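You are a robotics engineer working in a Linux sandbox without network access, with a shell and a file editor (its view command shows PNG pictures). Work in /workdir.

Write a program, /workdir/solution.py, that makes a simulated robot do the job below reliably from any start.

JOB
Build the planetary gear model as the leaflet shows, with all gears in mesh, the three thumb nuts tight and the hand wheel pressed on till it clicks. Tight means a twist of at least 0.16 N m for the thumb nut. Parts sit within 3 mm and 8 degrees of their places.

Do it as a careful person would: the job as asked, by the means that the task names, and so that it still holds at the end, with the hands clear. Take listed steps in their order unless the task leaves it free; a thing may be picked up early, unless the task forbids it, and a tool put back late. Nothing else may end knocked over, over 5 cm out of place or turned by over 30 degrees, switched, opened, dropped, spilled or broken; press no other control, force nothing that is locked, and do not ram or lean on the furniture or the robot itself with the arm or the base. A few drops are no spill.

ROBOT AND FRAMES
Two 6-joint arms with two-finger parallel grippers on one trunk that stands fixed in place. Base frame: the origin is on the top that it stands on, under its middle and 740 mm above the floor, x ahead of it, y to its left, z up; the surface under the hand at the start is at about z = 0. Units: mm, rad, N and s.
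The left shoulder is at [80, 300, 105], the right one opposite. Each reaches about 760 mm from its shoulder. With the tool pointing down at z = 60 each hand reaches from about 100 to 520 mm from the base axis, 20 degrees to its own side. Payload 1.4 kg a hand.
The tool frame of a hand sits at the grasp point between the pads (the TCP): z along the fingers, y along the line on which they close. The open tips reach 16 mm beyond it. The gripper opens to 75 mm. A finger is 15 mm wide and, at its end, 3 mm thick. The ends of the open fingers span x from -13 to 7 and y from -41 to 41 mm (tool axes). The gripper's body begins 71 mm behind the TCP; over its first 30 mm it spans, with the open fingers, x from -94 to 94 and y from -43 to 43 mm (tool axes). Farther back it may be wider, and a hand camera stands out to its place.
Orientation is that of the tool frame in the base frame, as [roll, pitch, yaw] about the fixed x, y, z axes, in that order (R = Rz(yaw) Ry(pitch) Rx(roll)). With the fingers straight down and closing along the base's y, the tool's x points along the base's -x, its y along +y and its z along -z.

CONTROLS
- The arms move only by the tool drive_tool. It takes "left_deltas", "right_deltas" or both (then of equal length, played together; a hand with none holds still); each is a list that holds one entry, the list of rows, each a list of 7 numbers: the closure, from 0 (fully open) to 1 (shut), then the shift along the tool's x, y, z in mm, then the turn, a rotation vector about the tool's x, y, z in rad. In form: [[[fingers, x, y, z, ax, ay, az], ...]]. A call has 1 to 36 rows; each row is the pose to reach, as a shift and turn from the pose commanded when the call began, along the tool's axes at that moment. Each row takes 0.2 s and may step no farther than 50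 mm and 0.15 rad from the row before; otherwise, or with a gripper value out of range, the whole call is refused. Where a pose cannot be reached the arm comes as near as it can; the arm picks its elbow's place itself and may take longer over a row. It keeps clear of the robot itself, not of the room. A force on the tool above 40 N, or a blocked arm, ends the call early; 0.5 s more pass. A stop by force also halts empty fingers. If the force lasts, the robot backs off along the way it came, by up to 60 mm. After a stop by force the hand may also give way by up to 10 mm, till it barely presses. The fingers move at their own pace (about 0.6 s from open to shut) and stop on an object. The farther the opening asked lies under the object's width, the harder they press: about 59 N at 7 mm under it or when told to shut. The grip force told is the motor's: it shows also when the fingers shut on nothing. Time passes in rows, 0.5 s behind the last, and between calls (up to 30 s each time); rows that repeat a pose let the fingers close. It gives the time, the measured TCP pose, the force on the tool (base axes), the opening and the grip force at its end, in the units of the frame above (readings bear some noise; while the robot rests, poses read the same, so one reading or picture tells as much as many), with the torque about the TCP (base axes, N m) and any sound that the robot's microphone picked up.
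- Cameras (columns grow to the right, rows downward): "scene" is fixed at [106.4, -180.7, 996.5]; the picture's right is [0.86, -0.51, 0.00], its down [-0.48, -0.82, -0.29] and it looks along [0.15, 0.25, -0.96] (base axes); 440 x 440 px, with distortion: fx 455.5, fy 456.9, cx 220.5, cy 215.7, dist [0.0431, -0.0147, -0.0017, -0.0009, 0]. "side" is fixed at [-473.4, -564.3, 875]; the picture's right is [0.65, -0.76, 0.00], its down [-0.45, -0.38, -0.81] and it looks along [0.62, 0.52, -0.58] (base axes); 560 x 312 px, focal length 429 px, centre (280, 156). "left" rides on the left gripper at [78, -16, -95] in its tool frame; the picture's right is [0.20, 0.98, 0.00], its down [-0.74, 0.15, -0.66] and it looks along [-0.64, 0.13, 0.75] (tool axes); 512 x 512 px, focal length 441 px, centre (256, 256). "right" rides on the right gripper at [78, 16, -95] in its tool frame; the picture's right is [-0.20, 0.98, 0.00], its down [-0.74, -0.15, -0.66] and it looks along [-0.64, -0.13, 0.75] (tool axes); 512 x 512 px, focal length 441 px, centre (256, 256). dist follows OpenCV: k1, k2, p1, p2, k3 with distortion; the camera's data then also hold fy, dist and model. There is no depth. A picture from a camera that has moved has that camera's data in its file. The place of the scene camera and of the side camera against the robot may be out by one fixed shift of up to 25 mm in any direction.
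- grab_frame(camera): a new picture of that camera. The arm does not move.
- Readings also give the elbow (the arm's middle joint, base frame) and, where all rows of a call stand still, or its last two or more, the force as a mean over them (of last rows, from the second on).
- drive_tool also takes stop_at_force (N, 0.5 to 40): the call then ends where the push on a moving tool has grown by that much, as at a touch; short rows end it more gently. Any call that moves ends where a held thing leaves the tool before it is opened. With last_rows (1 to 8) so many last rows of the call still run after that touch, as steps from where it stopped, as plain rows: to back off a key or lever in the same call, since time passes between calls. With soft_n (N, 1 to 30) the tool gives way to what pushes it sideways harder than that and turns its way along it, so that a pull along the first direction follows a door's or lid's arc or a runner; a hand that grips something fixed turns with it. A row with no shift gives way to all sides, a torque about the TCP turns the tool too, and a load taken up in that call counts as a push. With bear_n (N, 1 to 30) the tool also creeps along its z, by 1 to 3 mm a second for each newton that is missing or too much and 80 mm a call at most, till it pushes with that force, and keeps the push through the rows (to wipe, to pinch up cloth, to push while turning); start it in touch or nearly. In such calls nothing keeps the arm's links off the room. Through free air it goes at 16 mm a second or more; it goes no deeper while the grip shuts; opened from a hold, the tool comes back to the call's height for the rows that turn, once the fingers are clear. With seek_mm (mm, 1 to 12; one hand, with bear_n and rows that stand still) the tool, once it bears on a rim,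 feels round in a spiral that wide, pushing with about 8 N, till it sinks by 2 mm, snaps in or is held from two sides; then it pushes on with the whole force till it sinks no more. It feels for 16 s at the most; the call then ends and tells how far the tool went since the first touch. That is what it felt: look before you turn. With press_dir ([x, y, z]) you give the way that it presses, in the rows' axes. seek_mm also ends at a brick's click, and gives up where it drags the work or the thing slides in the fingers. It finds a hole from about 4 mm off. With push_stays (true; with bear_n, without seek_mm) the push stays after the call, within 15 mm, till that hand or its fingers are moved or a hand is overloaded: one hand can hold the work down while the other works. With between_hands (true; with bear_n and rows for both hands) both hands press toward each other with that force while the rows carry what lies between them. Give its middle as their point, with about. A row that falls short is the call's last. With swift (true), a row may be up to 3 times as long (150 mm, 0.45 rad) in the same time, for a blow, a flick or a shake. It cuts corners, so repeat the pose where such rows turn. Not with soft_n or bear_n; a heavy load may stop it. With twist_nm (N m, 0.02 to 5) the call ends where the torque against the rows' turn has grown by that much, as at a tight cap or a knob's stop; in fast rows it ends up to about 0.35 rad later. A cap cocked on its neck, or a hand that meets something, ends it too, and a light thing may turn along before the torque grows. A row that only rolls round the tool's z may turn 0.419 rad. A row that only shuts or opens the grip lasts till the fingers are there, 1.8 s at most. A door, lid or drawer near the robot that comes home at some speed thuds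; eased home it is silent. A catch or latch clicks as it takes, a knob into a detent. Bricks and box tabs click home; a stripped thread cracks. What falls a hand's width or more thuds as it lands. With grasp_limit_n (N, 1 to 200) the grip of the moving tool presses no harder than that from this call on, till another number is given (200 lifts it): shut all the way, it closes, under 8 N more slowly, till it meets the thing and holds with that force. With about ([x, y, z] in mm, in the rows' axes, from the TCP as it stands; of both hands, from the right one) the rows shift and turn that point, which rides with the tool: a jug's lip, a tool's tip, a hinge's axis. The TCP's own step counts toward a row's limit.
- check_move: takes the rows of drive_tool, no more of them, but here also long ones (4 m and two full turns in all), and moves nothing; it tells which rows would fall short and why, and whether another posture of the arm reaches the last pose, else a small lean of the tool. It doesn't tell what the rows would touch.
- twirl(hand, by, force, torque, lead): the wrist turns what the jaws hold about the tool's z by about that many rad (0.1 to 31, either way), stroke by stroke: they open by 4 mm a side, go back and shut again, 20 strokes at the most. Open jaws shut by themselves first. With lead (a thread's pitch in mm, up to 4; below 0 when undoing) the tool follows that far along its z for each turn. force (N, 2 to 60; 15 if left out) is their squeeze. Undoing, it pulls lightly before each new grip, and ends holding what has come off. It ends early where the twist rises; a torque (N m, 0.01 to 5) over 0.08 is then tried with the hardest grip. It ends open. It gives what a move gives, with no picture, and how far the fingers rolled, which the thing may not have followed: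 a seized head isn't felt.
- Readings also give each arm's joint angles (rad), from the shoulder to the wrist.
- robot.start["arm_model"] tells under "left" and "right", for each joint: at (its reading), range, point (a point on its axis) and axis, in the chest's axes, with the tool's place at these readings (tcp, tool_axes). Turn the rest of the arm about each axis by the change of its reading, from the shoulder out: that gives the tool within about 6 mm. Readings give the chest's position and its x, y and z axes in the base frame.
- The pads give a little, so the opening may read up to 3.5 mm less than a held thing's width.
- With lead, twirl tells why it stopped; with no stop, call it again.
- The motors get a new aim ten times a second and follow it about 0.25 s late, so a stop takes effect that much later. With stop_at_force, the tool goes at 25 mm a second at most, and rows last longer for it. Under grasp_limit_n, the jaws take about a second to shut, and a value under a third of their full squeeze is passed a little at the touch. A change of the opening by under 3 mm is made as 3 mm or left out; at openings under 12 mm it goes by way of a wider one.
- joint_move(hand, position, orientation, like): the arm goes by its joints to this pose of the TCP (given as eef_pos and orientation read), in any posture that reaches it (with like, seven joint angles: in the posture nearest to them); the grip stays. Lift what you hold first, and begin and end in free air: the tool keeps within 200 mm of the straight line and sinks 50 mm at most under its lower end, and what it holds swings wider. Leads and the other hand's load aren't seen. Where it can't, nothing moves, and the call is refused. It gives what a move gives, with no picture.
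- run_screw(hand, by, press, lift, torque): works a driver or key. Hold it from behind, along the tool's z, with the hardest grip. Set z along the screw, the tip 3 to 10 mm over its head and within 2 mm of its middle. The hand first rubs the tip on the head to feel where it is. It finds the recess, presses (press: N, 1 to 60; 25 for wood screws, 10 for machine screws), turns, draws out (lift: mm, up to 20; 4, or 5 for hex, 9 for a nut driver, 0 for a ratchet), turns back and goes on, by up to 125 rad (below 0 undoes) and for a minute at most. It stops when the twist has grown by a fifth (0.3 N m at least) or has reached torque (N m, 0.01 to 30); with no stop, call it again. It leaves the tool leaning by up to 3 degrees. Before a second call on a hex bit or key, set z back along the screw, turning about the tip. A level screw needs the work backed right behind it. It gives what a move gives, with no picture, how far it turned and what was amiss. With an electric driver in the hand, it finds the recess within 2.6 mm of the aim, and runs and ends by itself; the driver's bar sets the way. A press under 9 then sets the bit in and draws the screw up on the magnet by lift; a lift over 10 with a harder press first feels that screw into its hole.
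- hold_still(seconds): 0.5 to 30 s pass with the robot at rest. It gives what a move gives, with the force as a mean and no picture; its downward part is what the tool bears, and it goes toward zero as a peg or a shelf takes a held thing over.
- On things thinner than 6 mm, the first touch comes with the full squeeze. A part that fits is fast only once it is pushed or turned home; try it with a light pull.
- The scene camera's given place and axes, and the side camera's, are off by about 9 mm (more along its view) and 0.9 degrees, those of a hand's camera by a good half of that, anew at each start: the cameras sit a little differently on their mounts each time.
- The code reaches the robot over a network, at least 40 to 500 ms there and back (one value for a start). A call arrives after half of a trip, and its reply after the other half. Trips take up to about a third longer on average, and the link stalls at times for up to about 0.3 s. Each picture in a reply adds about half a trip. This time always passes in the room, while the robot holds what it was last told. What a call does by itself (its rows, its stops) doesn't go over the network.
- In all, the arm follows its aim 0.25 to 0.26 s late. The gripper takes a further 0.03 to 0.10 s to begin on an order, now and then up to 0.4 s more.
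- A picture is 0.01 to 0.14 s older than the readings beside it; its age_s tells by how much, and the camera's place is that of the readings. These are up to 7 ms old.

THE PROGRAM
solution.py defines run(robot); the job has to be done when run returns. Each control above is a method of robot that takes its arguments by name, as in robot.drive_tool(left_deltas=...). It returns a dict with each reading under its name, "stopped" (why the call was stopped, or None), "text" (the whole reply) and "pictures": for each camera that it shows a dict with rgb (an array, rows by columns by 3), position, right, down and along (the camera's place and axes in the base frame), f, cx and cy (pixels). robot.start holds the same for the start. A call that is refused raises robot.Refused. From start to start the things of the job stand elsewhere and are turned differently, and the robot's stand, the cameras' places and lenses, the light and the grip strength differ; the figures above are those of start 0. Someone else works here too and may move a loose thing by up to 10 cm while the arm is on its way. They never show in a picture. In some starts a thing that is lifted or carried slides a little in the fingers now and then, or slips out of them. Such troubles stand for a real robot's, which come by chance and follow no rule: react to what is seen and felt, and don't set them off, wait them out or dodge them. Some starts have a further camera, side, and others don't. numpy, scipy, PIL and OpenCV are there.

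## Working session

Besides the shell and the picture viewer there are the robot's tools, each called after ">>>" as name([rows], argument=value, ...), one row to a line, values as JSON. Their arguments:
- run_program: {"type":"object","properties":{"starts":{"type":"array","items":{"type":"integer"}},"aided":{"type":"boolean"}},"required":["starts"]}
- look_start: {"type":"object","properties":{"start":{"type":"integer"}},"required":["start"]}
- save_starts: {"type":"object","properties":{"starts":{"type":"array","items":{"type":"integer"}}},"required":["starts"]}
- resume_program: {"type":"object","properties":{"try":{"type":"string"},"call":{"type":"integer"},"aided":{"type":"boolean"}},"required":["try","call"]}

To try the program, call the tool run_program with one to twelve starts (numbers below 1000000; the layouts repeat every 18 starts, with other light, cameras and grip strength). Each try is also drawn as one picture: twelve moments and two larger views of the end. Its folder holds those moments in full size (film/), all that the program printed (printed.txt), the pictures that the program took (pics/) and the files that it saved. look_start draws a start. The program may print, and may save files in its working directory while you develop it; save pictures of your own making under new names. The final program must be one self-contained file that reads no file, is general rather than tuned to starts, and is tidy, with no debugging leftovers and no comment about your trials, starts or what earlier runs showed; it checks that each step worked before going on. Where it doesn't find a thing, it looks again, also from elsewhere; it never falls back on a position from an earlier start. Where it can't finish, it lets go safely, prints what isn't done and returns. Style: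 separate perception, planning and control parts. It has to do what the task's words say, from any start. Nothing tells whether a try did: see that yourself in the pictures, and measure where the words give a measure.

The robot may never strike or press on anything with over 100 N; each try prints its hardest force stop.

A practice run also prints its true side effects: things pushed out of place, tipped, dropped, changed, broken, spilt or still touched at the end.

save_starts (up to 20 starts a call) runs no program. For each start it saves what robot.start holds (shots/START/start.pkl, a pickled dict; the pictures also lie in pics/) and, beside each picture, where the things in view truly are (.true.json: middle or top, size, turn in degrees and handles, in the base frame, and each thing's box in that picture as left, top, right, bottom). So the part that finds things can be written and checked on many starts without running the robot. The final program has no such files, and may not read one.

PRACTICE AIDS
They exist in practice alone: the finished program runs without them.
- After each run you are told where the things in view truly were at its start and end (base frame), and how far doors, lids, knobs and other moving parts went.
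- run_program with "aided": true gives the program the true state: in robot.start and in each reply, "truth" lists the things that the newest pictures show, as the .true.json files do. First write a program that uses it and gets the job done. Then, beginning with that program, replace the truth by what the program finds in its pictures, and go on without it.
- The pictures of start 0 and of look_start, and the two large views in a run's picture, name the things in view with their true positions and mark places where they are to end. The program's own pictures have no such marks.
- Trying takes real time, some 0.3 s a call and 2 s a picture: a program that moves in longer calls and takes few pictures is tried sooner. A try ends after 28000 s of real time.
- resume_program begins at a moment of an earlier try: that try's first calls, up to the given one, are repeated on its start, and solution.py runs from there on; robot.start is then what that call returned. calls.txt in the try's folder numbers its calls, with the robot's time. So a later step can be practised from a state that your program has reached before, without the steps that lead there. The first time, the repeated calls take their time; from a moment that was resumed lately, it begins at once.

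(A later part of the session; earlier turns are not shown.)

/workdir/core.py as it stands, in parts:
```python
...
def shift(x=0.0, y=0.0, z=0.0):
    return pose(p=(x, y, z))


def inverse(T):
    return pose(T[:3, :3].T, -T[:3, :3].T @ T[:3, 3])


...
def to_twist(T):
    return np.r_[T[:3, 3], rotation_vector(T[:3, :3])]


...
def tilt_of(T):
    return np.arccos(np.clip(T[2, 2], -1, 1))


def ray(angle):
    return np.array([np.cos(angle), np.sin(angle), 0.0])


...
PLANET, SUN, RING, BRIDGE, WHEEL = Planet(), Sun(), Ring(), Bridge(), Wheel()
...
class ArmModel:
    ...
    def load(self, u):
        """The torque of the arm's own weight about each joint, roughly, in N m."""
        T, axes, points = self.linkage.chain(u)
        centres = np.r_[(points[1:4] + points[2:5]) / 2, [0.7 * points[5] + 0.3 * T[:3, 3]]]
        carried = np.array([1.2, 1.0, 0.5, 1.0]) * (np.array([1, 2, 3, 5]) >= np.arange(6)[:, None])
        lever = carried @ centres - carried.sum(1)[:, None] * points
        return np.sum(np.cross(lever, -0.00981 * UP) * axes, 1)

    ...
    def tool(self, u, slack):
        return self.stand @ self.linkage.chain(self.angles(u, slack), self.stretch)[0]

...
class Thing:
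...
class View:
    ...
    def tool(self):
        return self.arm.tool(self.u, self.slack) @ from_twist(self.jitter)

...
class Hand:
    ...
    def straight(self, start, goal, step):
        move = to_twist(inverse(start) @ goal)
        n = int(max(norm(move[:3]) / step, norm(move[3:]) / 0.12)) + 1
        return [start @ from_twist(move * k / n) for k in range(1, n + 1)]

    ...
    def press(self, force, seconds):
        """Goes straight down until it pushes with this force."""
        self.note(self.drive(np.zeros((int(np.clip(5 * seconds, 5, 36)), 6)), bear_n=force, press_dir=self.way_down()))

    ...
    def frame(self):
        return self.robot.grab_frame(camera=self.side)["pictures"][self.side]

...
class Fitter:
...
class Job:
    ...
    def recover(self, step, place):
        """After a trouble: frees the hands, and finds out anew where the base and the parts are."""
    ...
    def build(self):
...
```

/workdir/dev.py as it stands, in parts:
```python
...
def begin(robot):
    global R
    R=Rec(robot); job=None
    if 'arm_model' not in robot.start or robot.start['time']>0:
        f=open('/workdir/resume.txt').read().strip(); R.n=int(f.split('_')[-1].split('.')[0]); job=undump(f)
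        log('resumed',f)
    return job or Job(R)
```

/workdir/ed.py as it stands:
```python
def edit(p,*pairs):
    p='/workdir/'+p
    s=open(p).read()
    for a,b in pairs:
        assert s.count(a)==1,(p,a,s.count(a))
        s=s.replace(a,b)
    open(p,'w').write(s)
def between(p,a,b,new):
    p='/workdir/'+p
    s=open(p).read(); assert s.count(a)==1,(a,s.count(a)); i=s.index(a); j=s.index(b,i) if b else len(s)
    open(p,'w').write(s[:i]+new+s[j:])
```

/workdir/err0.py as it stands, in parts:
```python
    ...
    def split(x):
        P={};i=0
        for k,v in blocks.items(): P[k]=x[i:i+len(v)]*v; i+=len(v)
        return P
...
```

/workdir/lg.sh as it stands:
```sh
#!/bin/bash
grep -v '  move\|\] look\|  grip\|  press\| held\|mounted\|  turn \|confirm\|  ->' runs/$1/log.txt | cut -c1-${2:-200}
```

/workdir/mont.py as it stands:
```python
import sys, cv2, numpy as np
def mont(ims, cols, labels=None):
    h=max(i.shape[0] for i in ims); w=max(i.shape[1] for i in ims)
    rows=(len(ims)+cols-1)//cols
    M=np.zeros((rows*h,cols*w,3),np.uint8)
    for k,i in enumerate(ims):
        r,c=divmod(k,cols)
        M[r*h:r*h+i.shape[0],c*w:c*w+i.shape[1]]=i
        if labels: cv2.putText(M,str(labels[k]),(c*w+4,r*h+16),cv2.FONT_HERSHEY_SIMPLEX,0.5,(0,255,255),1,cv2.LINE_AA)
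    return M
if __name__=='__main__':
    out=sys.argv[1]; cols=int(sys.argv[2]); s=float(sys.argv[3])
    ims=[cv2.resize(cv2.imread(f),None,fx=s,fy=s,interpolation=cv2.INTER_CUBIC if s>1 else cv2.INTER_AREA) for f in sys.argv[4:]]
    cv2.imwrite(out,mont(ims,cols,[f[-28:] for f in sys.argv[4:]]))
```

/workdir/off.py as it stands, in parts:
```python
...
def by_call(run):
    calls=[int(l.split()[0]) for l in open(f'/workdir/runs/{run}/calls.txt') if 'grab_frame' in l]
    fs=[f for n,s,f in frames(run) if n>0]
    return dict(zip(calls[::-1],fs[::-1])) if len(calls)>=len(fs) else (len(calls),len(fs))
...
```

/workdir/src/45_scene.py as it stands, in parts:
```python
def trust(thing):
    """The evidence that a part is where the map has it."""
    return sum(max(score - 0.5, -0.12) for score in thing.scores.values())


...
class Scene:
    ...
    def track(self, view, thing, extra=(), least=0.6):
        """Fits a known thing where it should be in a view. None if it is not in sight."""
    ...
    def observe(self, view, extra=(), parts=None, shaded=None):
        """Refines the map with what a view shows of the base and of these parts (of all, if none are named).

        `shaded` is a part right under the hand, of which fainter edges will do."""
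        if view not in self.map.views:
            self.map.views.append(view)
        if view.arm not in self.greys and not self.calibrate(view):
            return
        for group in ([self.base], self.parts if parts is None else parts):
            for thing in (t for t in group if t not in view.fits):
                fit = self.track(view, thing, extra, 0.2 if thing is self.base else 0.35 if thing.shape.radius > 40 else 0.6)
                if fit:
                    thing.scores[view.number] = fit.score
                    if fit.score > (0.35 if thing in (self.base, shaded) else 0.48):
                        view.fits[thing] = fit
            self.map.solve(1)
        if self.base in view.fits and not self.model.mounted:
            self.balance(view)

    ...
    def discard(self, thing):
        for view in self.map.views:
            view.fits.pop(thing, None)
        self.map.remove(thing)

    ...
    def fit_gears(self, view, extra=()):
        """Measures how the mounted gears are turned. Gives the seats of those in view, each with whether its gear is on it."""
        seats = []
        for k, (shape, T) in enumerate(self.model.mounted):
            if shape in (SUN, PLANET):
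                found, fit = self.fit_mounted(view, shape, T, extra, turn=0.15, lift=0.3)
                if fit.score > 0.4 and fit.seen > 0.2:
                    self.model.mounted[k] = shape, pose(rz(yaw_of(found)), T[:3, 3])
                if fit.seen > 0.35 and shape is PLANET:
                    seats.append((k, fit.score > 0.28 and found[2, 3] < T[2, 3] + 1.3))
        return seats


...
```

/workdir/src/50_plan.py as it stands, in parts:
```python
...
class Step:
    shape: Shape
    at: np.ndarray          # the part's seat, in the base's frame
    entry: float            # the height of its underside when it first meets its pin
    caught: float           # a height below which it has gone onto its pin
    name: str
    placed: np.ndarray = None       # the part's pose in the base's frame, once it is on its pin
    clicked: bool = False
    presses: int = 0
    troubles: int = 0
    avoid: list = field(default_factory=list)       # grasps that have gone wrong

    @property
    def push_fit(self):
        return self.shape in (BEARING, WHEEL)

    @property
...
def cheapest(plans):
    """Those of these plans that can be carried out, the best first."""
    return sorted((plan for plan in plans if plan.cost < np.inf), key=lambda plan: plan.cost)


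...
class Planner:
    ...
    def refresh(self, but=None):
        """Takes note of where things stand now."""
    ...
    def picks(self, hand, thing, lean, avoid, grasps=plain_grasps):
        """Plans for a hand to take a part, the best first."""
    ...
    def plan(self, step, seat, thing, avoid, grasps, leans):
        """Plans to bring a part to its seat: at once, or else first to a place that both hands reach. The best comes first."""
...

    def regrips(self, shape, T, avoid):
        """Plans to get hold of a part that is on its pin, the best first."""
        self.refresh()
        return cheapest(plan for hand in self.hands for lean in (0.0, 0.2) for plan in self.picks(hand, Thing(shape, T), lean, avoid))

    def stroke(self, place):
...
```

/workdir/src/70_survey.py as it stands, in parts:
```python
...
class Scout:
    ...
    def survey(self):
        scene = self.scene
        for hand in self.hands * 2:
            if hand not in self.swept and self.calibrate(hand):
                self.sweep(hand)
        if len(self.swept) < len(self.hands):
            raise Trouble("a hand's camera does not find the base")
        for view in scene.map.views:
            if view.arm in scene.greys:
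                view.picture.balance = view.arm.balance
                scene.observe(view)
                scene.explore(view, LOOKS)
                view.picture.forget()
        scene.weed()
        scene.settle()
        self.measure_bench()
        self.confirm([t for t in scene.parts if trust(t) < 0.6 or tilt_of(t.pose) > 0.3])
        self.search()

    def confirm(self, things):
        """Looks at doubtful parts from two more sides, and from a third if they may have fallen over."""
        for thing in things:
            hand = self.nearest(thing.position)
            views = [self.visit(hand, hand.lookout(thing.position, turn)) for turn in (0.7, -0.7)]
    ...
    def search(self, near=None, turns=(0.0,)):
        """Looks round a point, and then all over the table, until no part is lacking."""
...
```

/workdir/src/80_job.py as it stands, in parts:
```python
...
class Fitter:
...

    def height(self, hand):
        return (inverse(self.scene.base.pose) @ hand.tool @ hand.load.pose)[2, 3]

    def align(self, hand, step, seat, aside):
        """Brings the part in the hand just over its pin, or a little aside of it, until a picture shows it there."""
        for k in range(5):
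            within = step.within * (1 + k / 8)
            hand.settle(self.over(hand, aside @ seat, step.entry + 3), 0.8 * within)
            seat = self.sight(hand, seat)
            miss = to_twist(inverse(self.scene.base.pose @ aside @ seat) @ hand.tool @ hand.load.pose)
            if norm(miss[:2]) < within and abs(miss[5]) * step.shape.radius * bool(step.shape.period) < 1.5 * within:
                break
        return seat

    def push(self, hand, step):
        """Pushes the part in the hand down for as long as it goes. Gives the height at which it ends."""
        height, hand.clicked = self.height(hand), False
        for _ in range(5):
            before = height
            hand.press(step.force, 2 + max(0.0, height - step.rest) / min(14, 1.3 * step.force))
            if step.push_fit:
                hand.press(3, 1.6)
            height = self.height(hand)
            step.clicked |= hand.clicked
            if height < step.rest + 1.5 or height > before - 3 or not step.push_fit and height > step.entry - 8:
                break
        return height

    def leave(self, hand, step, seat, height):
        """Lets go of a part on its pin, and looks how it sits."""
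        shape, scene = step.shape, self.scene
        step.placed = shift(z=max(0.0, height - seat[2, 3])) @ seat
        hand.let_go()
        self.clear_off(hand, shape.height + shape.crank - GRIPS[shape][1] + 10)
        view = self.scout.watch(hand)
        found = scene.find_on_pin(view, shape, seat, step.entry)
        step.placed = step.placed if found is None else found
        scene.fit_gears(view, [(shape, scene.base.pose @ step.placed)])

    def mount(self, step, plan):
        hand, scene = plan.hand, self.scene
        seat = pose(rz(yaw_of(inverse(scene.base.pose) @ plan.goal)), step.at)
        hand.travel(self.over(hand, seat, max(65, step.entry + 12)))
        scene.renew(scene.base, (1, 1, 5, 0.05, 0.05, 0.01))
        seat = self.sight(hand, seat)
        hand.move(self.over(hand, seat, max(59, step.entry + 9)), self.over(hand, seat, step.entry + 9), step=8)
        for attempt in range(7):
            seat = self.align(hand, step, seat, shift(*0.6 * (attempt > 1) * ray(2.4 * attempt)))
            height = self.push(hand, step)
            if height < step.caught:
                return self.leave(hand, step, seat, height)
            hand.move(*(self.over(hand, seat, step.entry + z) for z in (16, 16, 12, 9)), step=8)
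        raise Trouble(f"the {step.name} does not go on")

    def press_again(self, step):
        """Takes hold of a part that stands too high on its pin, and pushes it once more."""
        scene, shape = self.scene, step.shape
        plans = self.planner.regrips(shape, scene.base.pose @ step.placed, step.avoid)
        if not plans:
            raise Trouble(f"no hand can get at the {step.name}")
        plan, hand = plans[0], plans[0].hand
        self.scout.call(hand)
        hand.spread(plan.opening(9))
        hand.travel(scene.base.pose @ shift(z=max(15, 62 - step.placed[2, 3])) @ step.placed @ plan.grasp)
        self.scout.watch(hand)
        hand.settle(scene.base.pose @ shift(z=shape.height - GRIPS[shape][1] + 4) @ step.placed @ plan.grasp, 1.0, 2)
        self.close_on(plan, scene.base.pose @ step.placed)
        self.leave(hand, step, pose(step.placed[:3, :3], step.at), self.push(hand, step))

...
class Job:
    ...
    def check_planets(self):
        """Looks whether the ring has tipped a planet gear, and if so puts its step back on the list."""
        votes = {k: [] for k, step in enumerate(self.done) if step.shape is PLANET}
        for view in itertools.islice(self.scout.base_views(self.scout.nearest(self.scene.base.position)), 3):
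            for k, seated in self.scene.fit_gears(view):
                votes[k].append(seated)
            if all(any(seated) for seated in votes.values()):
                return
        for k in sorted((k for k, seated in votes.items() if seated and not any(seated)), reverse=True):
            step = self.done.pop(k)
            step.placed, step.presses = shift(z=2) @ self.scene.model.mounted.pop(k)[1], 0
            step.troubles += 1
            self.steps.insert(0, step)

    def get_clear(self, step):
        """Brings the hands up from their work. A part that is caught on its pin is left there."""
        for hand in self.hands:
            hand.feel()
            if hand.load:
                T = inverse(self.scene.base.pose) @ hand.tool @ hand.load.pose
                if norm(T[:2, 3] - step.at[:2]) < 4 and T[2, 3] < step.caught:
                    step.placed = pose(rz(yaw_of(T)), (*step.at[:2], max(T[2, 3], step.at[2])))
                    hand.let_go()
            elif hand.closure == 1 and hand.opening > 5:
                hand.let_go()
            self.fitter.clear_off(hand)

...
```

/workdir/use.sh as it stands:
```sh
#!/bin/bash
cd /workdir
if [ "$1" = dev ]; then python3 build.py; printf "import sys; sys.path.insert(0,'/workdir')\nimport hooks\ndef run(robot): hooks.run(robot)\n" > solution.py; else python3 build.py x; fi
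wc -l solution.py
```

View /workdir/view/a.png

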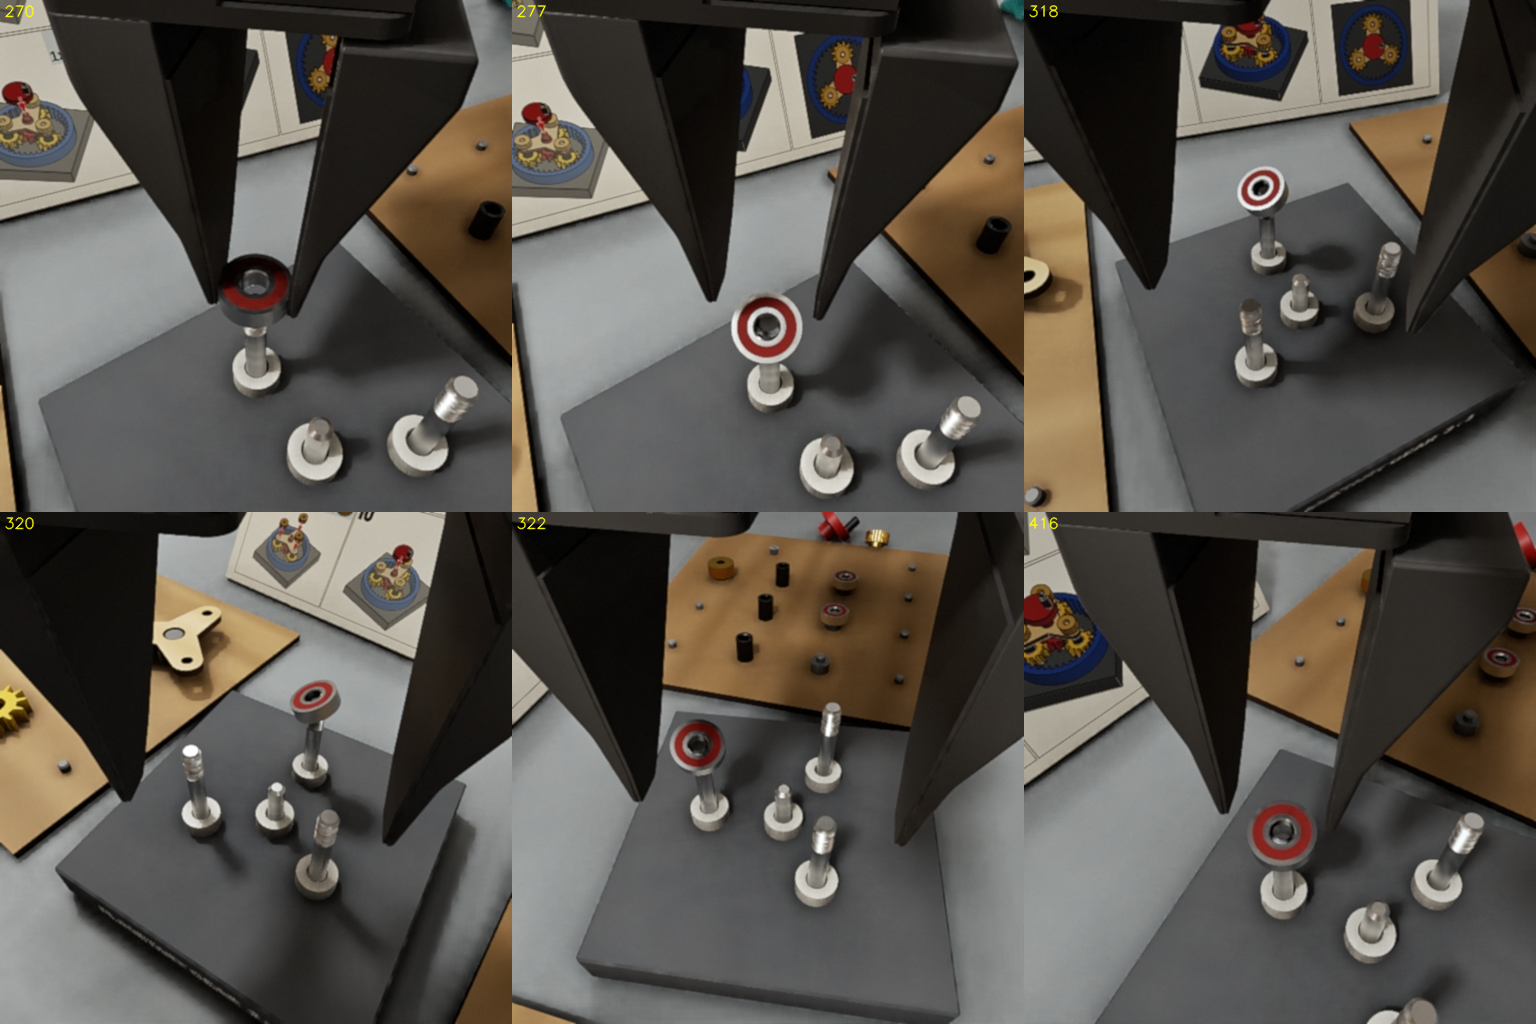

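```bash
cd /workdir && ./lg.sh 045_start133 330 | sed -n '2,62p'; echo; awk -F'[][]' '$2>=1112 && $2<=1183' runs/045_start126/log.txt | grep -v '  move' | cut -c1-260 | head -50
```

```text
[128] search () []
[128] base (256.06 135.86 25.12 | -0.0 0.1 0.5) bench [ 13.32 416.2   90.37] 4.0 lacking [] bearing(282,-9,13.8 t0|1.26/11) bearing(281,-69,14.0 t0|1.72/10) bearing(281,-128,14.1 t0|1.88/10) bridge(366,303,19.7 t0|2.89/11) hand wh(362,-191,6.0 t0|4.02/12) planet (242,417,6.0 t0|1.75/6) planet (242,345,6.1 t0|0.94/5) planet (242,
[128] ===== spacer on the centre pin  t=215 cpu=59 real=393 mem=313
[128] take left spacer(223,-68,6.2 t0|1.82/7) cost 1.5  tilt 0.00
[140] TROUBLE ('the spacer has slipped from the fingers', array([241.68, -32.88, 111.23])) <- build advance bring mount travel follow note
spacer on the centre pin: the spacer has slipped from the fingers
[140] ##### recover spacer on the centre pin [241.68 -32.88 111.23] t=241 cpu=61 real=422 mem=313
[143] search (array([241.68, -32.88, 111.23]),) ['spacer']
[150] ##### recovered bearing(282,-9,13.8 t0|1.58/14) bearing(281,-69,14.0 t0|2.78/15) bearing(281,-128,14.1 t0|2.75/14) bridge(366,303,19.7 t0|2.89/11) hand wh(362,-191,6.0 t0|4.02/12) planet (242,417,6.0 t0|1.75/6) planet (242,345,6.1 t0|0.94/5) planet (242,489,6.0 t0|0.55/3) ring ge(370,439,5.9 t0|2.05/8) sleeve(340,-9,5.9 t0
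[150] ===== spacer on the centre pin  t=258 cpu=63 real=442 mem=313
[150] take left spacer(224,-68,6.1 t0|0.87/3) cost 1.6  tilt 0.00
[161] TEXT drive_tool ['heard: thud'] ['stopped', 'text', 'time', "left joints allow a turn about the tool's z of", 'heard', 'stopped in row 12 (left hand)', 'pictures']
[161] TROUBLE ('the spacer has slipped from the fingers', array([260.34,  60.27, 109.6 ])) <- build advance bring mount travel follow note
spacer on the centre pin: the spacer has slipped from the fingers
[161] ##### recover spacer on the centre pin [260.34  60.27 109.6 ] t=281 cpu=65 real=469 mem=313
[166]  ONPIN spacer None 0.15 seen 0.69
[168]  ONPIN spacer None 0.08 seen 0.69
[170]  ONPIN spacer None 0.12 seen 0.69
[170] search (array([260.34,  60.27, 109.6 ]),) ['spacer']
[184] ##### recovered bearing(282,-9,13.8 t0|2.43/21) bearing(282,-69,14.0 t0|3.63/22) bearing(281,-128,14.1 t0|3.00/17) bridge(366,303,19.7 t0|3.06/12) hand wh(362,-191,6.0 t0|4.34/13) planet (242,417,6.0 t0|1.75/6) planet (242,345,6.0 t0|0.94/5) planet (242,489,6.0 t0|0.55/3) ring ge(370,439,5.9 t0|2.05/8) sleeve(340,-9,5.9 t0
[184] ===== spacer on the centre pin  t=320 cpu=73 real=511 mem=313
[184] take left spacer(223,-128,6.3 t0|4.06/15) cost 2.0  tilt 0.00
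[209]  ONPIN spacer z 0.45 (seat 0) 0.78 seen 0.69
[209] ===== spacer on the centre pin placed z 0.45 t=368 cpu=76 real=567 mem=313
[209] ===== spacer on post 1  t=368 cpu=76 real=567 mem=313
[209] take right spacer(278,-230,6.3 t0|2.13/8) cost 3.1  tilt 0.40
[235]  ONPIN spacer z 0.03 (seat 0) 0.83 seen 0.70
[235] ===== spacer on post 1 placed z 0.03 t=413 cpu=78 real=623 mem=313
[235] ===== spacer on post 2  t=413 cpu=78 real=623 mem=313
[235] take left spacer(259,43,3.7 t22|2.47/8) cost 3.8  tilt 0.19
[239] TROUBLE ('the spacer is not where it was seen', array([258.86,  42.82,   3.72])) <- build advance bring take
spacer on post 2: the spacer is not where it was seen
[239] ##### recover spacer on post 2 [258.86  42.82   3.72] t=424 cpu=79 real=633 mem=313
[245]  ONPIN spacer None 0.15 seen 0.69
[247]  ONPIN spacer None 0.08 seen 0.69
[249]  ONPIN spacer None 0.12 seen 0.71
[249] search (array([258.86,  42.82,   3.72]),) ['spacer']
[257] ##### recovered bearing(282,-9,13.8 t0|3.09/26) bearing(281,-69,14.0 t0|4.17/28) bearing(281,-128,14.1 t0|3.58/21) bridge(366,303,19.8 t0|3.26/13) hand wh(362,-191,5.9 t0|4.85/15) planet (242,417,6.0 t0|1.75/6) planet (242,345,6.0 t0|0.94/5) planet (242,489,6.0 t0|0.55/3) ring ge(370,439,5.9 t0|2.05/8) sleeve(340,-9,5.9 t0
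[257] ===== spacer on post 2  t=455 cpu=84 real=663 mem=313
[257] take right spacer(235,-230,6.3 t0|2.18/9) cost 5.0 RELAY [132.   2.   0.] t0 w18 tilt 0.00
[268] set_down [132.   2.   0.] 4.9897216621935385
[274] take left spacer(133,2,0.0 t0|1.00/1) cost 1.4  tilt 0.00
[293]  ONPIN spacer z 0.77 (seat 0) 0.78 seen 0.70
[293] ===== spacer on post 2 placed z 0.77 t=522 cpu=88 real=735 mem=313
[293] ===== spacer on post 3  t=522 cpu=88 real=735 mem=313
[293] take left spacer(259,43,3.9 t23|1.74/6) cost 3.7  tilt 0.20
[296] TROUBLE ('the spacer is not where it was seen', array([258.53,  42.82,   3.86])) <- build advance bring take
spacer on post 3: the spacer is not where it was seen
[296] ##### recover spacer on post 3 [258.53  42.82   3.86] t=529 cpu=89 real=741 mem=313
[302]  ONPIN spacer None 0.15 seen 0.69
[304]  ONPIN spacer None 0.12 seen 0.70
[306]  ONPIN spacer None 0.08 seen 0.71
[306] search (array([258.53,  42.82,   3.86]),) ['spacer']
[452] ##### recovered bearing(282,-9,13.8 t0|6.08/51) bearing(282,-69,14.0 t0|7.02/53) bearing(281,-128,14.1 t0|4.93/36) bridge(366,303,19.7 t0|4.47/18) hand wh(363,-191,6.0 t0|5.79/18) planet (242,417,5.9 t0|3.51/12) planet (242,345,6.0 t0|1.40/8) planet (242,489,6.0 t0|3.33/14) ring ge(370,439,5.9 t0|3.08/12) sleeve(340,-9,5.9
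[452] ===== spacer on post 3  t=796 cpu=132 real=1012 mem=313
[452] take right spacer(259,43,3.5 t22|8.07/29) cost 8.1 RELAY [132.   2.   0.] t0 w18 tilt 0.21
[462] set_down [132.   2.   0.] 8.073480947547306
[468] take left spacer(132,3,0.0 t0|1.00/1) cost 1.4  tilt 0.00
[471] TROUBLE ('the spacer is not where it was seen', array([132.18,   3.24,   0.  ])) <- build advance bring take
spacer on post 3: the spacer is not where it was seen
[471] ##### recover spacer on post 3 [132.18   3.24   0.  ] t=831 cpu=134 real=1050 mem=313

[1112]   turn 0.05 of 0.05 [] F[-0.6 -0.3  0.6] T[0.08 0.09 0.32] w23.0 z 40.03 t=1921
[1112]   SNUG (np.float64(0.4115014845990881), np.True_) (np.float64(0.04), 1.0)
[1113]   grip 33.0  F[ 1.1 -0.9  0.2] T[-0.02  0.02  0.03] w32.8
[1114] ===== hand wheel  t=1923 cpu=156 real=6437 mem=485
[1114] take right hand wh(379,-241,3.6 t19|0.03/18) cost 4.9 RELAY [180.   2.   0.] t0 w44 tilt 0.33
[1116]   grip 75.0  F[-0.8 -0.1  0.7] T[0.   0.01 0.  ] w75.0
[1118] look right jit (0.03 0.01 -0.04 | -0.0 0.0 0.0) BASE -1.00 hand:0.48
[1120] look right jit (-0.28 0.27 0.68 | -0.0 0.0 0.0) BASE -1.00 hand:0.39
[1121]   grip 54.0  F[-0.3  0.9  0.7] T[ 0.    0.02 -0.02] w54.0
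[1125]   grip 0.0  F[-5.9  1.3 19.8] T[-0.23  0.01 -0.07] w13.4
[1126] !! drive_tool None ['right hand out of reach, approached as far as the arm can']
[1126] TEXT drive_tool ["right hand out of reach, approached as far as the arm can: row 1 (row 1: the arm can't take that pose from this posture; short by 0.0 mm and 0.087 rad)"] ['stopped', 'text', 'time', 'right hand out of reach, approached as far as the ar
[1126]   grip 54.0  F[ 0.9  0.5 -0.2] T[ 0.01 -0.03  0.  ] w54.3
[1126] TROUBLE ('the fingers have not closed on the hand wheel', array([ 382.88, -243.25,    2.83])) <- build advance bring take close_on
[1126] ##### recover hand wheel [ 382.88 -243.25    2.83] t=1940 cpu=157 real=6451 mem=485
[1130]   grip 75.0  F[0.7 0.  0.3] T[0.   0.   0.04] w75.0
[1132]   grip 75.0  F[0.3 0.3 0.3] T[ 0.01 -0.05 -0.05] w75.0
[1132] search (array([ 382.88, -243.25,    2.83]),) ['hand wheel']
[1134] look right jit (0.00 0.00 0.00 | 0.0 0.0 0.0) BASE -1.00 
[1134] confirm hand wh(387,-236,7.2 t47|0.31/1)
[1136] look right jit (0.10 -0.14 0.01 | 0.0 0.0 0.0) BASE -1.00 hand:0.81
[1138] look right jit (0.04 -0.04 0.02 | 0.0 0.0 0.0) BASE -1.00 hand:0.79
[1140] look right jit (-0.19 0.21 -0.05 | -0.0 -0.0 -0.0) BASE -1.00 hand:0.83
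[1140]   -> hand wh(387,-236,7.5 t47|1.25/4)
[1140] ##### recovered hand wh(387,-236,7.5 t47|1.25/4)
[1140] ===== hand wheel  t=1957 cpu=158 real=6467 mem=485
[1140] take right hand wh(387,-236,7.5 t47|1.25/4) cost 6.4 RELAY [180.   2.   0.] t0 w44 tilt 0.63
[1142] look right jit (-0.02 0.03 -0.00 | -0.0 -0.0 -0.0) BASE -1.00 hand:0.86
[1144] look right jit (0.08 -0.11 -0.09 | 0.0 0.0 0.0) BASE -1.00 hand:0.84
[1145]   grip 54.0  F[ 0.5 -0.4  0. ] T[ 0.   -0.02  0.  ] w54.0
[1149]   grip 0.0  F[-2.   0.   2.5] T[-0.03 -0.01 -0.01] w42.8
[1150] set_down [180.   2.   0.] 6.378682354810412
[1152] look right jit (0.00 0.00 0.00 | 0.0 0.0 0.0) BASE -1.00 
[1152]  held 0.93 seen 0.73 (0.27 0.31 0.54 | 0.9 0.2 0.0) part in base (-167.24 -127.77 -3.79 | 1.2 -0.4 -53.4)
[1155]   grip 50.8  F[-0.8 -0.6 -0.1] T[-0.01  0.02  0.02] w50.7
[1156] take left hand wh(180,2,0.0 t0|1.00/1) cost 2.1  tilt 0.20
[1159] look left jit (-0.01 0.00 0.02 | 0.0 -0.0 -0.0) BASE -1.00 hand:0.84
[1161] look left jit (-0.04 -0.12 0.10 | 0.0 0.0 -0.0) BASE -1.00 hand:0.81
[1162]   grip 54.0  F[ 0.1 -0.3  0.7] T[-0.04 -0.02  0.03] w54.0
[1166]   grip 0.0  F[-0.2 -0.1  2. ] T[-0.01  0.02  0.  ] w42.3
[1169] look left jit (0.06 0.10 -0.30 | 0.0 0.1 -0.0) BASE 0.48 
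[1169]  held 0.73 seen 0.73 (0.38 -0.51 0.61 | -0.4 -0.2 0.0) part in base (0.47 2.49 69.37 | 0.1 -0.2 -29.6)
[1175] look left jit (-0.33 -0.07 0.04 | -0.0 -0.0 -0.0) BASE 0.48 
[1175]  held 0.70 seen 0.72 (0.40 -0.54 0.59 | -0.1 -0.3 0.0) part in base (0.22 -1.74 58.00 | 0.0 -0.4 -29.9)
[1177] look left jit (-0.28 -0.26 0.24 | -0.0 -0.0 -0.0) BASE 0.46 
[1177]  held 0.74 seen 0.73 (0.46 -0.59 0.53 | -0.2 -0.5 0.0) part in base (-0.40 0.03 55.50 | 0.1 -0.3 -29.8)
[1178] TEXT drive_tool ['heard: snap'] ['stopped', 'text', 'time', "left joints allow a turn about the tool's z of", 'heard', 'pictures']
[1178]   press 30 2.8s F[-2.7  0.7 28.5] T[-0.03  0.19  0.  ] w42.3 (-2.79 1.63 36.56 | -0.1 -0.5 -29.8)
[1179]   press 3 1.6s F[-1.2  0.5  3.5] T[0.03 0.02 0.  ] w42.3 (0.06 -0.70 43.24 | -0.2 -0.6 -29.8)
[1180]   grip 50.3  F[-2.1 -0.2  0.4] T[-0.01  0.   -0.01] w50.4
```

```bash
cd /workdir && awk -F'[][]' '($2>=235 && $2<=239) || ($2>=293 && $2<=296) || ($2>=452 && $2<=500)' runs/045_start133/log.txt | grep -v '  move' | cut -c1-200; cat > o25.py <<'E'
from off import *
from mont import mont
ims=[];labs=[]
for run,cs in (('045_start133',(239,296,471)),('045_start126',(1118,1120,1134))):
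  P=by_call(run)
  for c in cs:
    im=cv2.imread(P[c])[::-1,::-1]; ims.append(im); labs.append(c)
cv2.imwrite('view/a.png',mont(ims,3,labs))
E
python3 o25.py
```

```text
[235] look right jit (0.20 -1.03 -0.11 | 0.1 0.0 0.0) BASE 0.62 
[235]  ONPIN spacer z 0.03 (seat 0) 0.83 seen 0.70
[235] ===== spacer on post 1 placed z 0.03 t=413 cpu=78 real=623 mem=313
[235] ===== spacer on post 2  t=413 cpu=78 real=623 mem=313
[235] take left spacer(259,43,3.7 t22|2.47/8) cost 3.8  tilt 0.19
[237]   grip 75.0  F[0.8 1.  0.9] T[0.01 0.   0.04] w74.6
[239] look left jit (0.09 0.13 0.29 | -0.0 0.1 -0.1) BASE 0.58 bear:0.68 bear:0.59 bear:0.53 slee:0.66 spac:0.60 slee:0.59 hand:0.79
[239] TROUBLE ('the spacer is not where it was seen', array([258.86,  42.82,   3.72])) <- build advance bring take
[239] ##### recover spacer on post 2 [258.86  42.82   3.72] t=424 cpu=79 real=633 mem=313
[293] look left jit (-0.15 0.39 0.13 | -0.0 -0.0 -0.0) BASE 0.57 
[293]  ONPIN spacer z 0.77 (seat 0) 0.78 seen 0.70
[293] ===== spacer on post 2 placed z 0.77 t=522 cpu=88 real=735 mem=313
[293] ===== spacer on post 3  t=522 cpu=88 real=735 mem=313
[293] take left spacer(259,43,3.9 t23|1.74/6) cost 3.7  tilt 0.20
[294]   grip 75.0  F[-0.8 -0.3 -0.7] T[0.01 0.01 0.03] w75.0
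[296] look left jit (0.21 0.36 -0.48 | -0.0 0.0 -0.1) BASE 0.60 bear:0.68 bear:0.62 bear:0.55 slee:0.68 slee:0.58 hand:0.81
[296] TROUBLE ('the spacer is not where it was seen', array([258.53,  42.82,   3.86])) <- build advance bring take
[296] ##### recover spacer on post 3 [258.53  42.82   3.86] t=529 cpu=89 real=741 mem=313
[452] look right jit (0.00 0.00 0.00 | 0.0 0.0 0.0) BASE -1.00 spac:0.21
[452] ##### recovered bearing(282,-9,13.8 t0|6.08/51) bearing(282,-69,14.0 t0|7.02/53) bearing(281,-128,14.1 t0|4.93/36) bridge(366,303,19.7 t0|4.47/18) hand wh(363,-191,6.0 t0|5.79/18) planet (242,41
[452] ===== spacer on post 3  t=796 cpu=132 real=1012 mem=313
[452] take right spacer(259,43,3.5 t22|8.07/29) cost 8.1 RELAY [132.   2.   0.] t0 w18 tilt 0.21
[454] look right jit (0.06 0.42 -0.32 | -0.1 0.1 -0.0) BASE 0.62 sun :0.32 brid:0.78 spac:0.81
[456] look right jit (0.24 0.15 0.02 | -0.0 0.1 -0.1) BASE 0.55 spac:0.78
[457]   grip 28.0  F[-0.8 -1.7 -0.2] T[0.03 0.   0.01] w28.3
[461]   grip 0.0  F[ 0.   1.7 -1.3] T[0.01 0.02 0.02] w16.4
[462] set_down [132.   2.   0.] 8.073480947547306
[464] look right jit (0.00 0.00 0.00 | 0.0 0.0 0.0) BASE -1.00 
[464]  held 0.30 seen 0.70 (-0.01 0.05 -0.28 | -1.0 0.3 -0.0) part in base (-124.65 -135.28 -3.73 | -1.1 -0.0 14.2)
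[467]   grip 24.4  F[ 0.2  0.4 -0.4] T[-0.03  0.   -0.02] w24.4
[468] take left spacer(132,3,0.0 t0|1.00/1) cost 1.4  tilt 0.00
[471] look left jit (0.01 -0.21 0.03 | 0.0 -0.0 0.1) BASE -1.00 bear:0.49 spac:0.09
[471] TROUBLE ('the spacer is not where it was seen', array([132.18,   3.24,   0.  ])) <- build advance bring take
[471] ##### recover spacer on post 3 [132.18   3.24   0.  ] t=831 cpu=134 real=1050 mem=313
[474]   grip 75.0  F[0.2 0.5 0.2] T[-0.03  0.    0.  ] w75.0
[474] search (array([132.18,   3.24,   0.  ]),) ['spacer']
[476] look left jit (0.00 0.00 0.00 | 0.0 0.0 0.0) BASE -1.00 bear:0.47
[476] confirm spacer(111,-92,0.5 t1|0.25/1) spacer(110,-90,2.7 t0|0.22/1)
[479] look right jit (0.00 0.00 0.00 | 0.0 0.0 0.0) BASE -1.00 spac:0.00
[481] look right jit (0.06 -0.11 0.06 | -0.0 0.1 0.0) BASE -1.00 bear:0.56 bear:0.59 slee:0.67 slee:0.67 spac:0.00
[483] look right jit (0.06 0.24 0.04 | -0.0 0.0 -0.0) BASE -1.00 spac:0.74 spac:0.00
[485] look right jit (0.23 0.15 0.14 | -0.0 0.1 -0.0) BASE -1.00 spac:0.74 spac:0.00
[487] look right jit (0.08 -0.22 0.06 | 0.0 0.1 0.1) BASE -1.00 bear:0.56 bear:0.55 slee:0.66 slee:0.67 spac:0.73 spac:0.00
[489] look right jit (-0.23 0.11 -0.12 | -0.0 -0.0 -0.0) BASE -1.00 spac:0.75 spac:0.00
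[489]   -> spacer(111,-92,0.1 t0|1.67/7)
[489] ##### recovered bearing(282,-9,13.8 t0|6.20/53) bearing(282,-69,13.9 t0|7.16/55) bearing(281,-128,14.1 t0|4.89/38) bridge(366,303,19.8 t0|4.75/19) hand wh(363,-191,6.0 t0|5.79/18) planet (242,41
[489] ===== spacer on post 3  t=862 cpu=137 real=1082 mem=313
[489] take left spacer(111,-92,0.1 t0|1.67/7) cost 1.5  tilt 0.00
[492] look left jit (-0.00 -0.01 0.08 | 0.0 0.0 0.0) BASE -1.00 spac:0.77
[494] look left jit (0.11 0.37 0.03 | -0.0 0.0 0.0) BASE -1.00 spac:0.74
[495]   grip 28.0  F[-0.1  1.6 -1.1] T[ 0.02  0.01 -0.04] w28.1
[498]   grip 0.0  F[-0.9  1.1  0. ] T[ 0.    0.01 -0.02] w16.6
```

View /workdir/view/a.png

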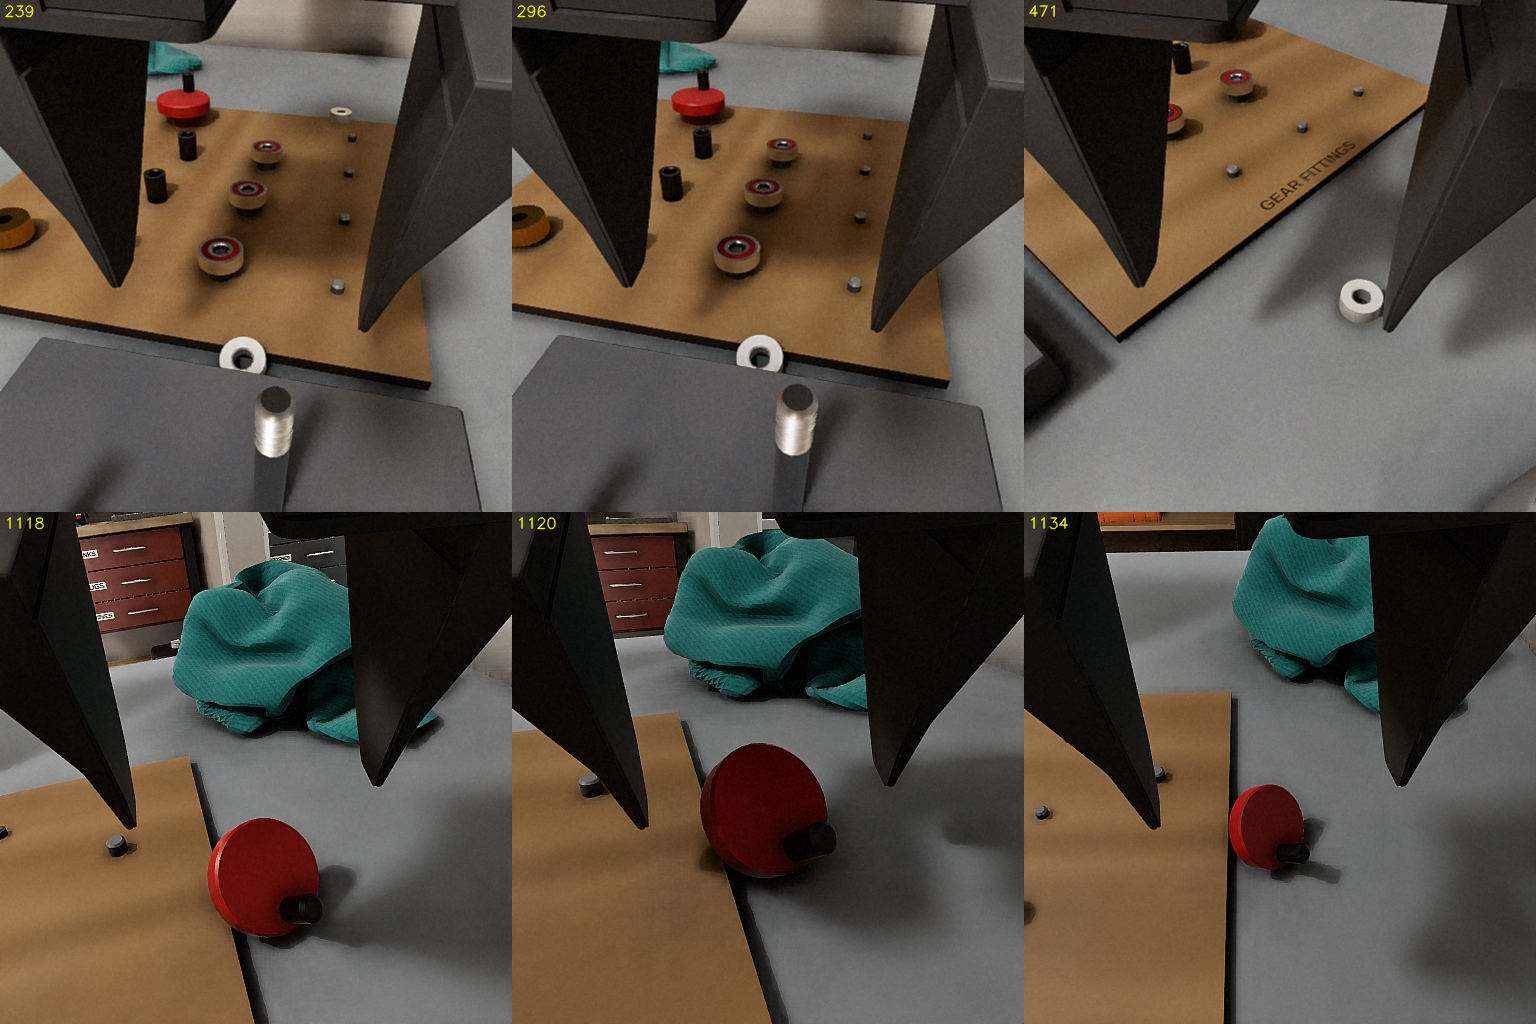

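```bash
cd /workdir && cp -r src old/src_1930 && cat > e.py <<'E'
from ed import *
edit('src/45_scene.py',
('''                fit = self.track(view, thing, extra, 0.2 if thing is self.base else 0.35 if thing.shape.radius > 40 else 0.6)
''','''                least = 0.2 if thing is self.base else 0.35 if thing is shaded or thing.shape.radius > 40 else 0.6
                fit = self.track(view, thing, extra, least)
'''),
("of which fainter edges will do","of which fewer and fainter edges will do"),
("seats.append((k, fit.score > 0.28 and","seats.append((k, fit.score > 0.45 and"))
edit('src/70_survey.py',('''tilt_of(t.pose) > 0.3])
        self.search()
''','''tilt_of(t.pose) > 0.3])
        for thing in [t for t in scene.parts if t.level is None and trust(t) < 0.06 * len(t.scores)]:
            if thing in scene.parts:
                scene.discard(thing)
                self.search(thing.position)
        self.search()
'''))
edit('src/50_plan.py',('''    clicked: bool = False
''','''    pinched: np.ndarray = field(default_factory=lambda: np.zeros(3))    # the line along which it was last held there
    clicked: bool = False
'''),
('''    def regrips(self, shape, T, avoid):
        """Plans to get hold of a part that is on its pin, the best first."""
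        self.refresh()
        return cheapest(plan for hand in self.hands for lean in (0.0, 0.2) for plan in self.picks(hand, Thing(shape, T), lean, avoid))
''','''    def regrips(self, step):
        """Plans to get hold of a part that is on its pin, the best first: across the last grasp, so that the pads set it straight."""
        self.refresh()
        thing = Thing(step.shape, self.scene.base.pose @ step.placed)
        plans = [plan for hand in self.hands for lean in (0.0, 0.2) for plan in self.picks(hand, thing, lean, [])]
        return cheapest(replace(plan, cost=plan.cost + 8 * ((thing.pose @ plan.grasp)[:3, 1] @ step.pinched) ** 2) for plan in plans)
'''))
edit('src/80_job.py',
("self.planner.regrips(shape, scene.base.pose @ step.placed, step.avoid)","self.planner.regrips(step)"),
('''        step.placed = shift(z=max(0.0, height - seat[2, 3])) @ seat
''','''        step.placed, step.pinched = shift(z=max(0.0, height - seat[2, 3])) @ seat, hand.tool[:3, 1]
'''),
('''    def height(self, hand):
        return (inverse(self.scene.base.pose) @ hand.tool @ hand.load.pose)[2, 3]
''','''    def held(self, hand):
        """The pose of the part in a hand, in the base's frame."""
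        return inverse(self.scene.base.pose) @ hand.tool @ hand.load.pose
'''),
("miss = to_twist(inverse(self.scene.base.pose @ aside @ seat) @ hand.tool @ hand.load.pose)","miss = to_twist(inverse(aside @ seat) @ self.held(hand))"),
("height, hand.clicked = self.height(hand), False","height, hand.clicked = self.held(hand)[2, 3], False"),
("            height = self.height(hand)\n","            height = self.held(hand)[2, 3]\n"),
('''        for attempt in range(7):
            seat = self.align(hand, step, seat, shift(*0.6 * (attempt > 1) * ray(2.4 * attempt)))
            height = self.push(hand, step)
            if height < step.caught:
                return self.leave(hand, step, seat, height)
''','''        drifts = [np.zeros(3)]      # how far the part has gone sideways in each push
        for attempt in range(4 if step.shape is RING else 7):
            aside = 0.6 * (attempt > 1) * ray(2.4 * attempt) - np.clip(np.mean(drifts, 0), -1.5, 1.5)
            seat = self.align(hand, step, seat, shift(*aside))
            start, height = self.held(hand), self.push(hand, step)
            if height < step.caught:
                return self.leave(hand, step, seat, height)
            drifts.append((self.held(hand) - start)[:3, 3] * (1, 1, 0))
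'''),
('''            if all(any(seated) for seated in votes.values()):
                return
        for k in sorted((k for k, seated in votes.items() if seated and not any(seated)), reverse=True):''',
'''            if all(seated and all(seated) for seated in votes.values()):
                return
        for k in sorted((k for k, seated in votes.items() if 2 * sum(seated) < len(seated)), reverse=True):'''),
("T = inverse(self.scene.base.pose) @ hand.tool @ hand.load.pose\n                if norm","T = self.fitter.held(hand)\n                if norm"))
E
python3 e.py && ./use.sh dev && python3 lint.py; ls runs/045_start134/state_*; ls runs/045_start126/state_* | tr '\n' ' '; echo runs/045_start134/state_574.gz | sed 's|^|/workdir/|' > resume.txt; cat case.py
```

```text
3 solution.py
unused globals set()
unknown attrs {'drive_tool', 'grab_frame', 'hold_still', 'Refused', 'start', '__dict__'}
unused attrs {'k', 'y'}
long lines []
runs/045_start134/state_191.gz
runs/045_start134/state_224.gz
runs/045_start134/state_248.gz
runs/045_start134/state_273.gz
runs/045_start134/state_298.gz
runs/045_start134/state_321.gz
runs/045_start134/state_343.gz
runs/045_start134/state_365.gz
runs/045_start134/state_368.gz
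runs/045_start134/state_383.gz
runs/045_start134/state_406.gz
runs/045_start134/state_436.gz
runs/045_start134/state_458.gz
runs/045_start134/state_498.gz
runs/045_start134/state_574.gz
runs/045_start134/state_603.gz
runs/045_start134/state_615.gz
runs/045_start134/state_635.gz
runs/045_start134/state_647.gz
runs/045_start134/state_667.gz
runs/045_start134/state_679.gz
runs/045_start134/state_699.gz
runs/045_start134/state_710.gz
runs/045_start134/state_730.gz
runs/045_start134/state_741.gz
runs/045_start134/state_761.gz
runs/045_start134/state_772.gz
runs/045_start134/state_792.gz
runs/045_start134/state_803.gz
runs/045_start134/state_823.gz
runs/045_start134/state_924.gz
runs/045_start126/state_1013.gz runs/045_start126/state_1039.gz runs/045_start126/state_1114.gz runs/045_start126/state_1126.gz runs/045_start126/state_1140.gz runs/045_start126/state_1182.gz runs/045_start126/state_1183.gz runs/045_start126/state_160.gz runs/045_start126/state_183.gz runs/045_start126/state_202.gz runs/045_start126/state_225.gz runs/045_start126/state_251.gz runs/045_start126/state_277.gz runs/045_start126/state_290.gz runs/045_start126/state_301.gz runs/045_start126/state_312.gz runs/045_start126/state_322.gz runs/045_start126/state_333.gz runs/045_start126/state_344.gz runs/045_start126/state_354.gz runs/045_start126/state_363.gz runs/045_start126/state_374.gz runs/045_start126/state_384.gz runs/045_start126/state_395.gz runs/045_start126/state_404.gz runs/045_start126/state_416.gz runs/045_start126/state_429.gz runs/045_start126/state_450.gz runs/045_start126/state_473.gz runs/045_start126/state_499.gz runs/045_start126/state_526.gz runs/045_start126/state_553.gz runs/045_start126/state_597.gz runs/045_start126/state_606.gz runs/045_start126/state_619.gz runs/045_start126/state_652.gz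 runs/045_start126/state_658.gz runs/045_start126/state_686.gz runs/045_start126/state_704.gz runs/045_start126/state_728.gz runs/045_start126/state_753.gz runs/045_start126/state_765.gz runs/045_start126/state_788.gz runs/045_start126/state_824.gz runs/045_start126/state_903.gz runs/045_start126/state_942.gz stop_at_mount()
C={101:(SUN,1),108:(NUT,1),109:(NUT,2),111:(WHEEL,2),112:(PLANET,1),114:(PLANET,2)}
if start==105: only(job,'sun')
elif start==102:
    only(job,'planet gear on post 1')
    for x in [x for x in job.scene.parts if x.shape is PLANET and x.position[1]<540]: job.scene.discard(x)
else:
    shape,n=C[start]; job.steps[:]=[s for s in job.steps if s.shape is shape][:1]
    if not getattr(job,'toppled',0): job.toppled=1; topple(job,shape,n)
```

```bash
cd /workdir && cat > e.py <<'E'
from ed import *
edit('dev.py',("f=open('/workdir/resume.txt').read().strip();","f=[l for l in open('/workdir/resume.txt').read().split() if '_start'+os.getcwd().split('start')[-1].split('/')[0]+'/' in l][-1];"))
E
python3 e.py; printf '/workdir/runs/045_start134/state_574.gz\n/workdir/runs/045_start126/state_277.gz\n' > resume.txt; echo raw > mode.txt; cat > case.py <<'E'
for s in job.steps+job.done: s.pinched=np.zeros(3)
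if start==134:
    del job.steps[1:]
    job.recover(job.steps[0],None)
    job.build()
else:
    job.steps[0].pinched=job.hands[0].tool[:3,1]; del job.steps[3:]
    old=Fitter.push
    def push(f,hand,step):
        if step.placed is None:
            for k in range(2): hand.press(7,1.6)
        return old(f,hand,step)
    Fitter.push=push
    job.build()
E
```

```text
(no output)
```

>>> resume_program(try="045_start134", call=574)

```text
start 134: the program ran to its end; ended at 1428 s after 363 calls; force stops 0; side effects: none; picture: runs/046_start134/film.png
truly, at the start (base frame, mm): slate gear base middle [333.0, -54.0, 38.0], turned -81.0 degrees; gear spacer middle [280.0, -205.0, 10.0], turned -90.0 degrees; gear spacer middle [280.0, -265.0, 10.0], turned -90.0 degrees; gear spacer middle [280.0, -325.0, 10.0], turned -90.0 degrees; gear spacer middle [193.0, -377.0, 4.0], turned -37.0 degrees; planet bearing middle [338.0, -205.0, 18.0], turned -90.0 degrees; planet gear middle [292.0, 293.0, 12.0], turned -90.0 degrees; pillar sleeve middle [396.0, -205.0, 15.0], turned -90.0 degrees; planet bearing middle [338.0, -265.0, 18.0], turned -90.0 degrees; planet gear middle [292.0, 221.0, 12.0], turned -90.0 degrees; pillar sleeve middle [396.0, -265.0, 15.0], turned -90.0 degrees; planet bearing middle [338.0, -325.0, 18.0], turned -90.0 degrees; planet gear middle [292.0, 149.0, 12.0], turned -90.0 degrees; pillar sleeve middle [396.0, -325.0, 15.0], turned -90.0 degrees; sun gear middle [129.0, 120.0, 23.0], turned -84.0 degrees; ring gear middle [420.0, 243.0, 16.0], turned -90.0 degrees
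truly, at the end (base frame, mm): slate gear base middle [333.0, -54.0, 38.0], turned -81.0 degrees; gear spacer middle [333.0, -53.0, 29.0], turned -81.0 degrees; gear spacer middle [369.0, -48.0, 29.0], turned 24.0 degrees; gear spacer middle [310.0, -26.0, 29.0], turned 55.0 degrees; gear spacer middle [321.0, -87.0, 29.0], turned 123.0 degrees; planet bearing middle [320.0, -88.0, 36.0], turned -65.0 degrees; planet gear middle [320.0, -87.0, 39.0], turned 174.0 degrees; pillar sleeve middle [396.0, -205.0, 15.0], turned -90.0 degrees; planet bearing middle [369.0, -48.0, 36.0], turned 24.0 degrees; planet gear middle [310.0, -25.0, 42.0], turned -96.0 degrees; pillar sleeve middle [396.0, -265.0, 15.0], turned -90.0 degrees; planet bearing middle [311.0, -26.0, 36.0], turned -81.0 degrees; planet gear middle [369.0, -48.0, 39.0], turned 0.0 degrees; pillar sleeve middle [396.0, -325.0, 15.0], turned -90.0 degrees; sun gear middle [334.0, -54.0, 56.0], turned -173.0 degrees; ring gear middle [139.0, -134.0, 10.0], turned -109.0 degrees
left: 1 ['ring gear'] troubles 18 t=1428 cpu=37 real=1965 mem=213
```

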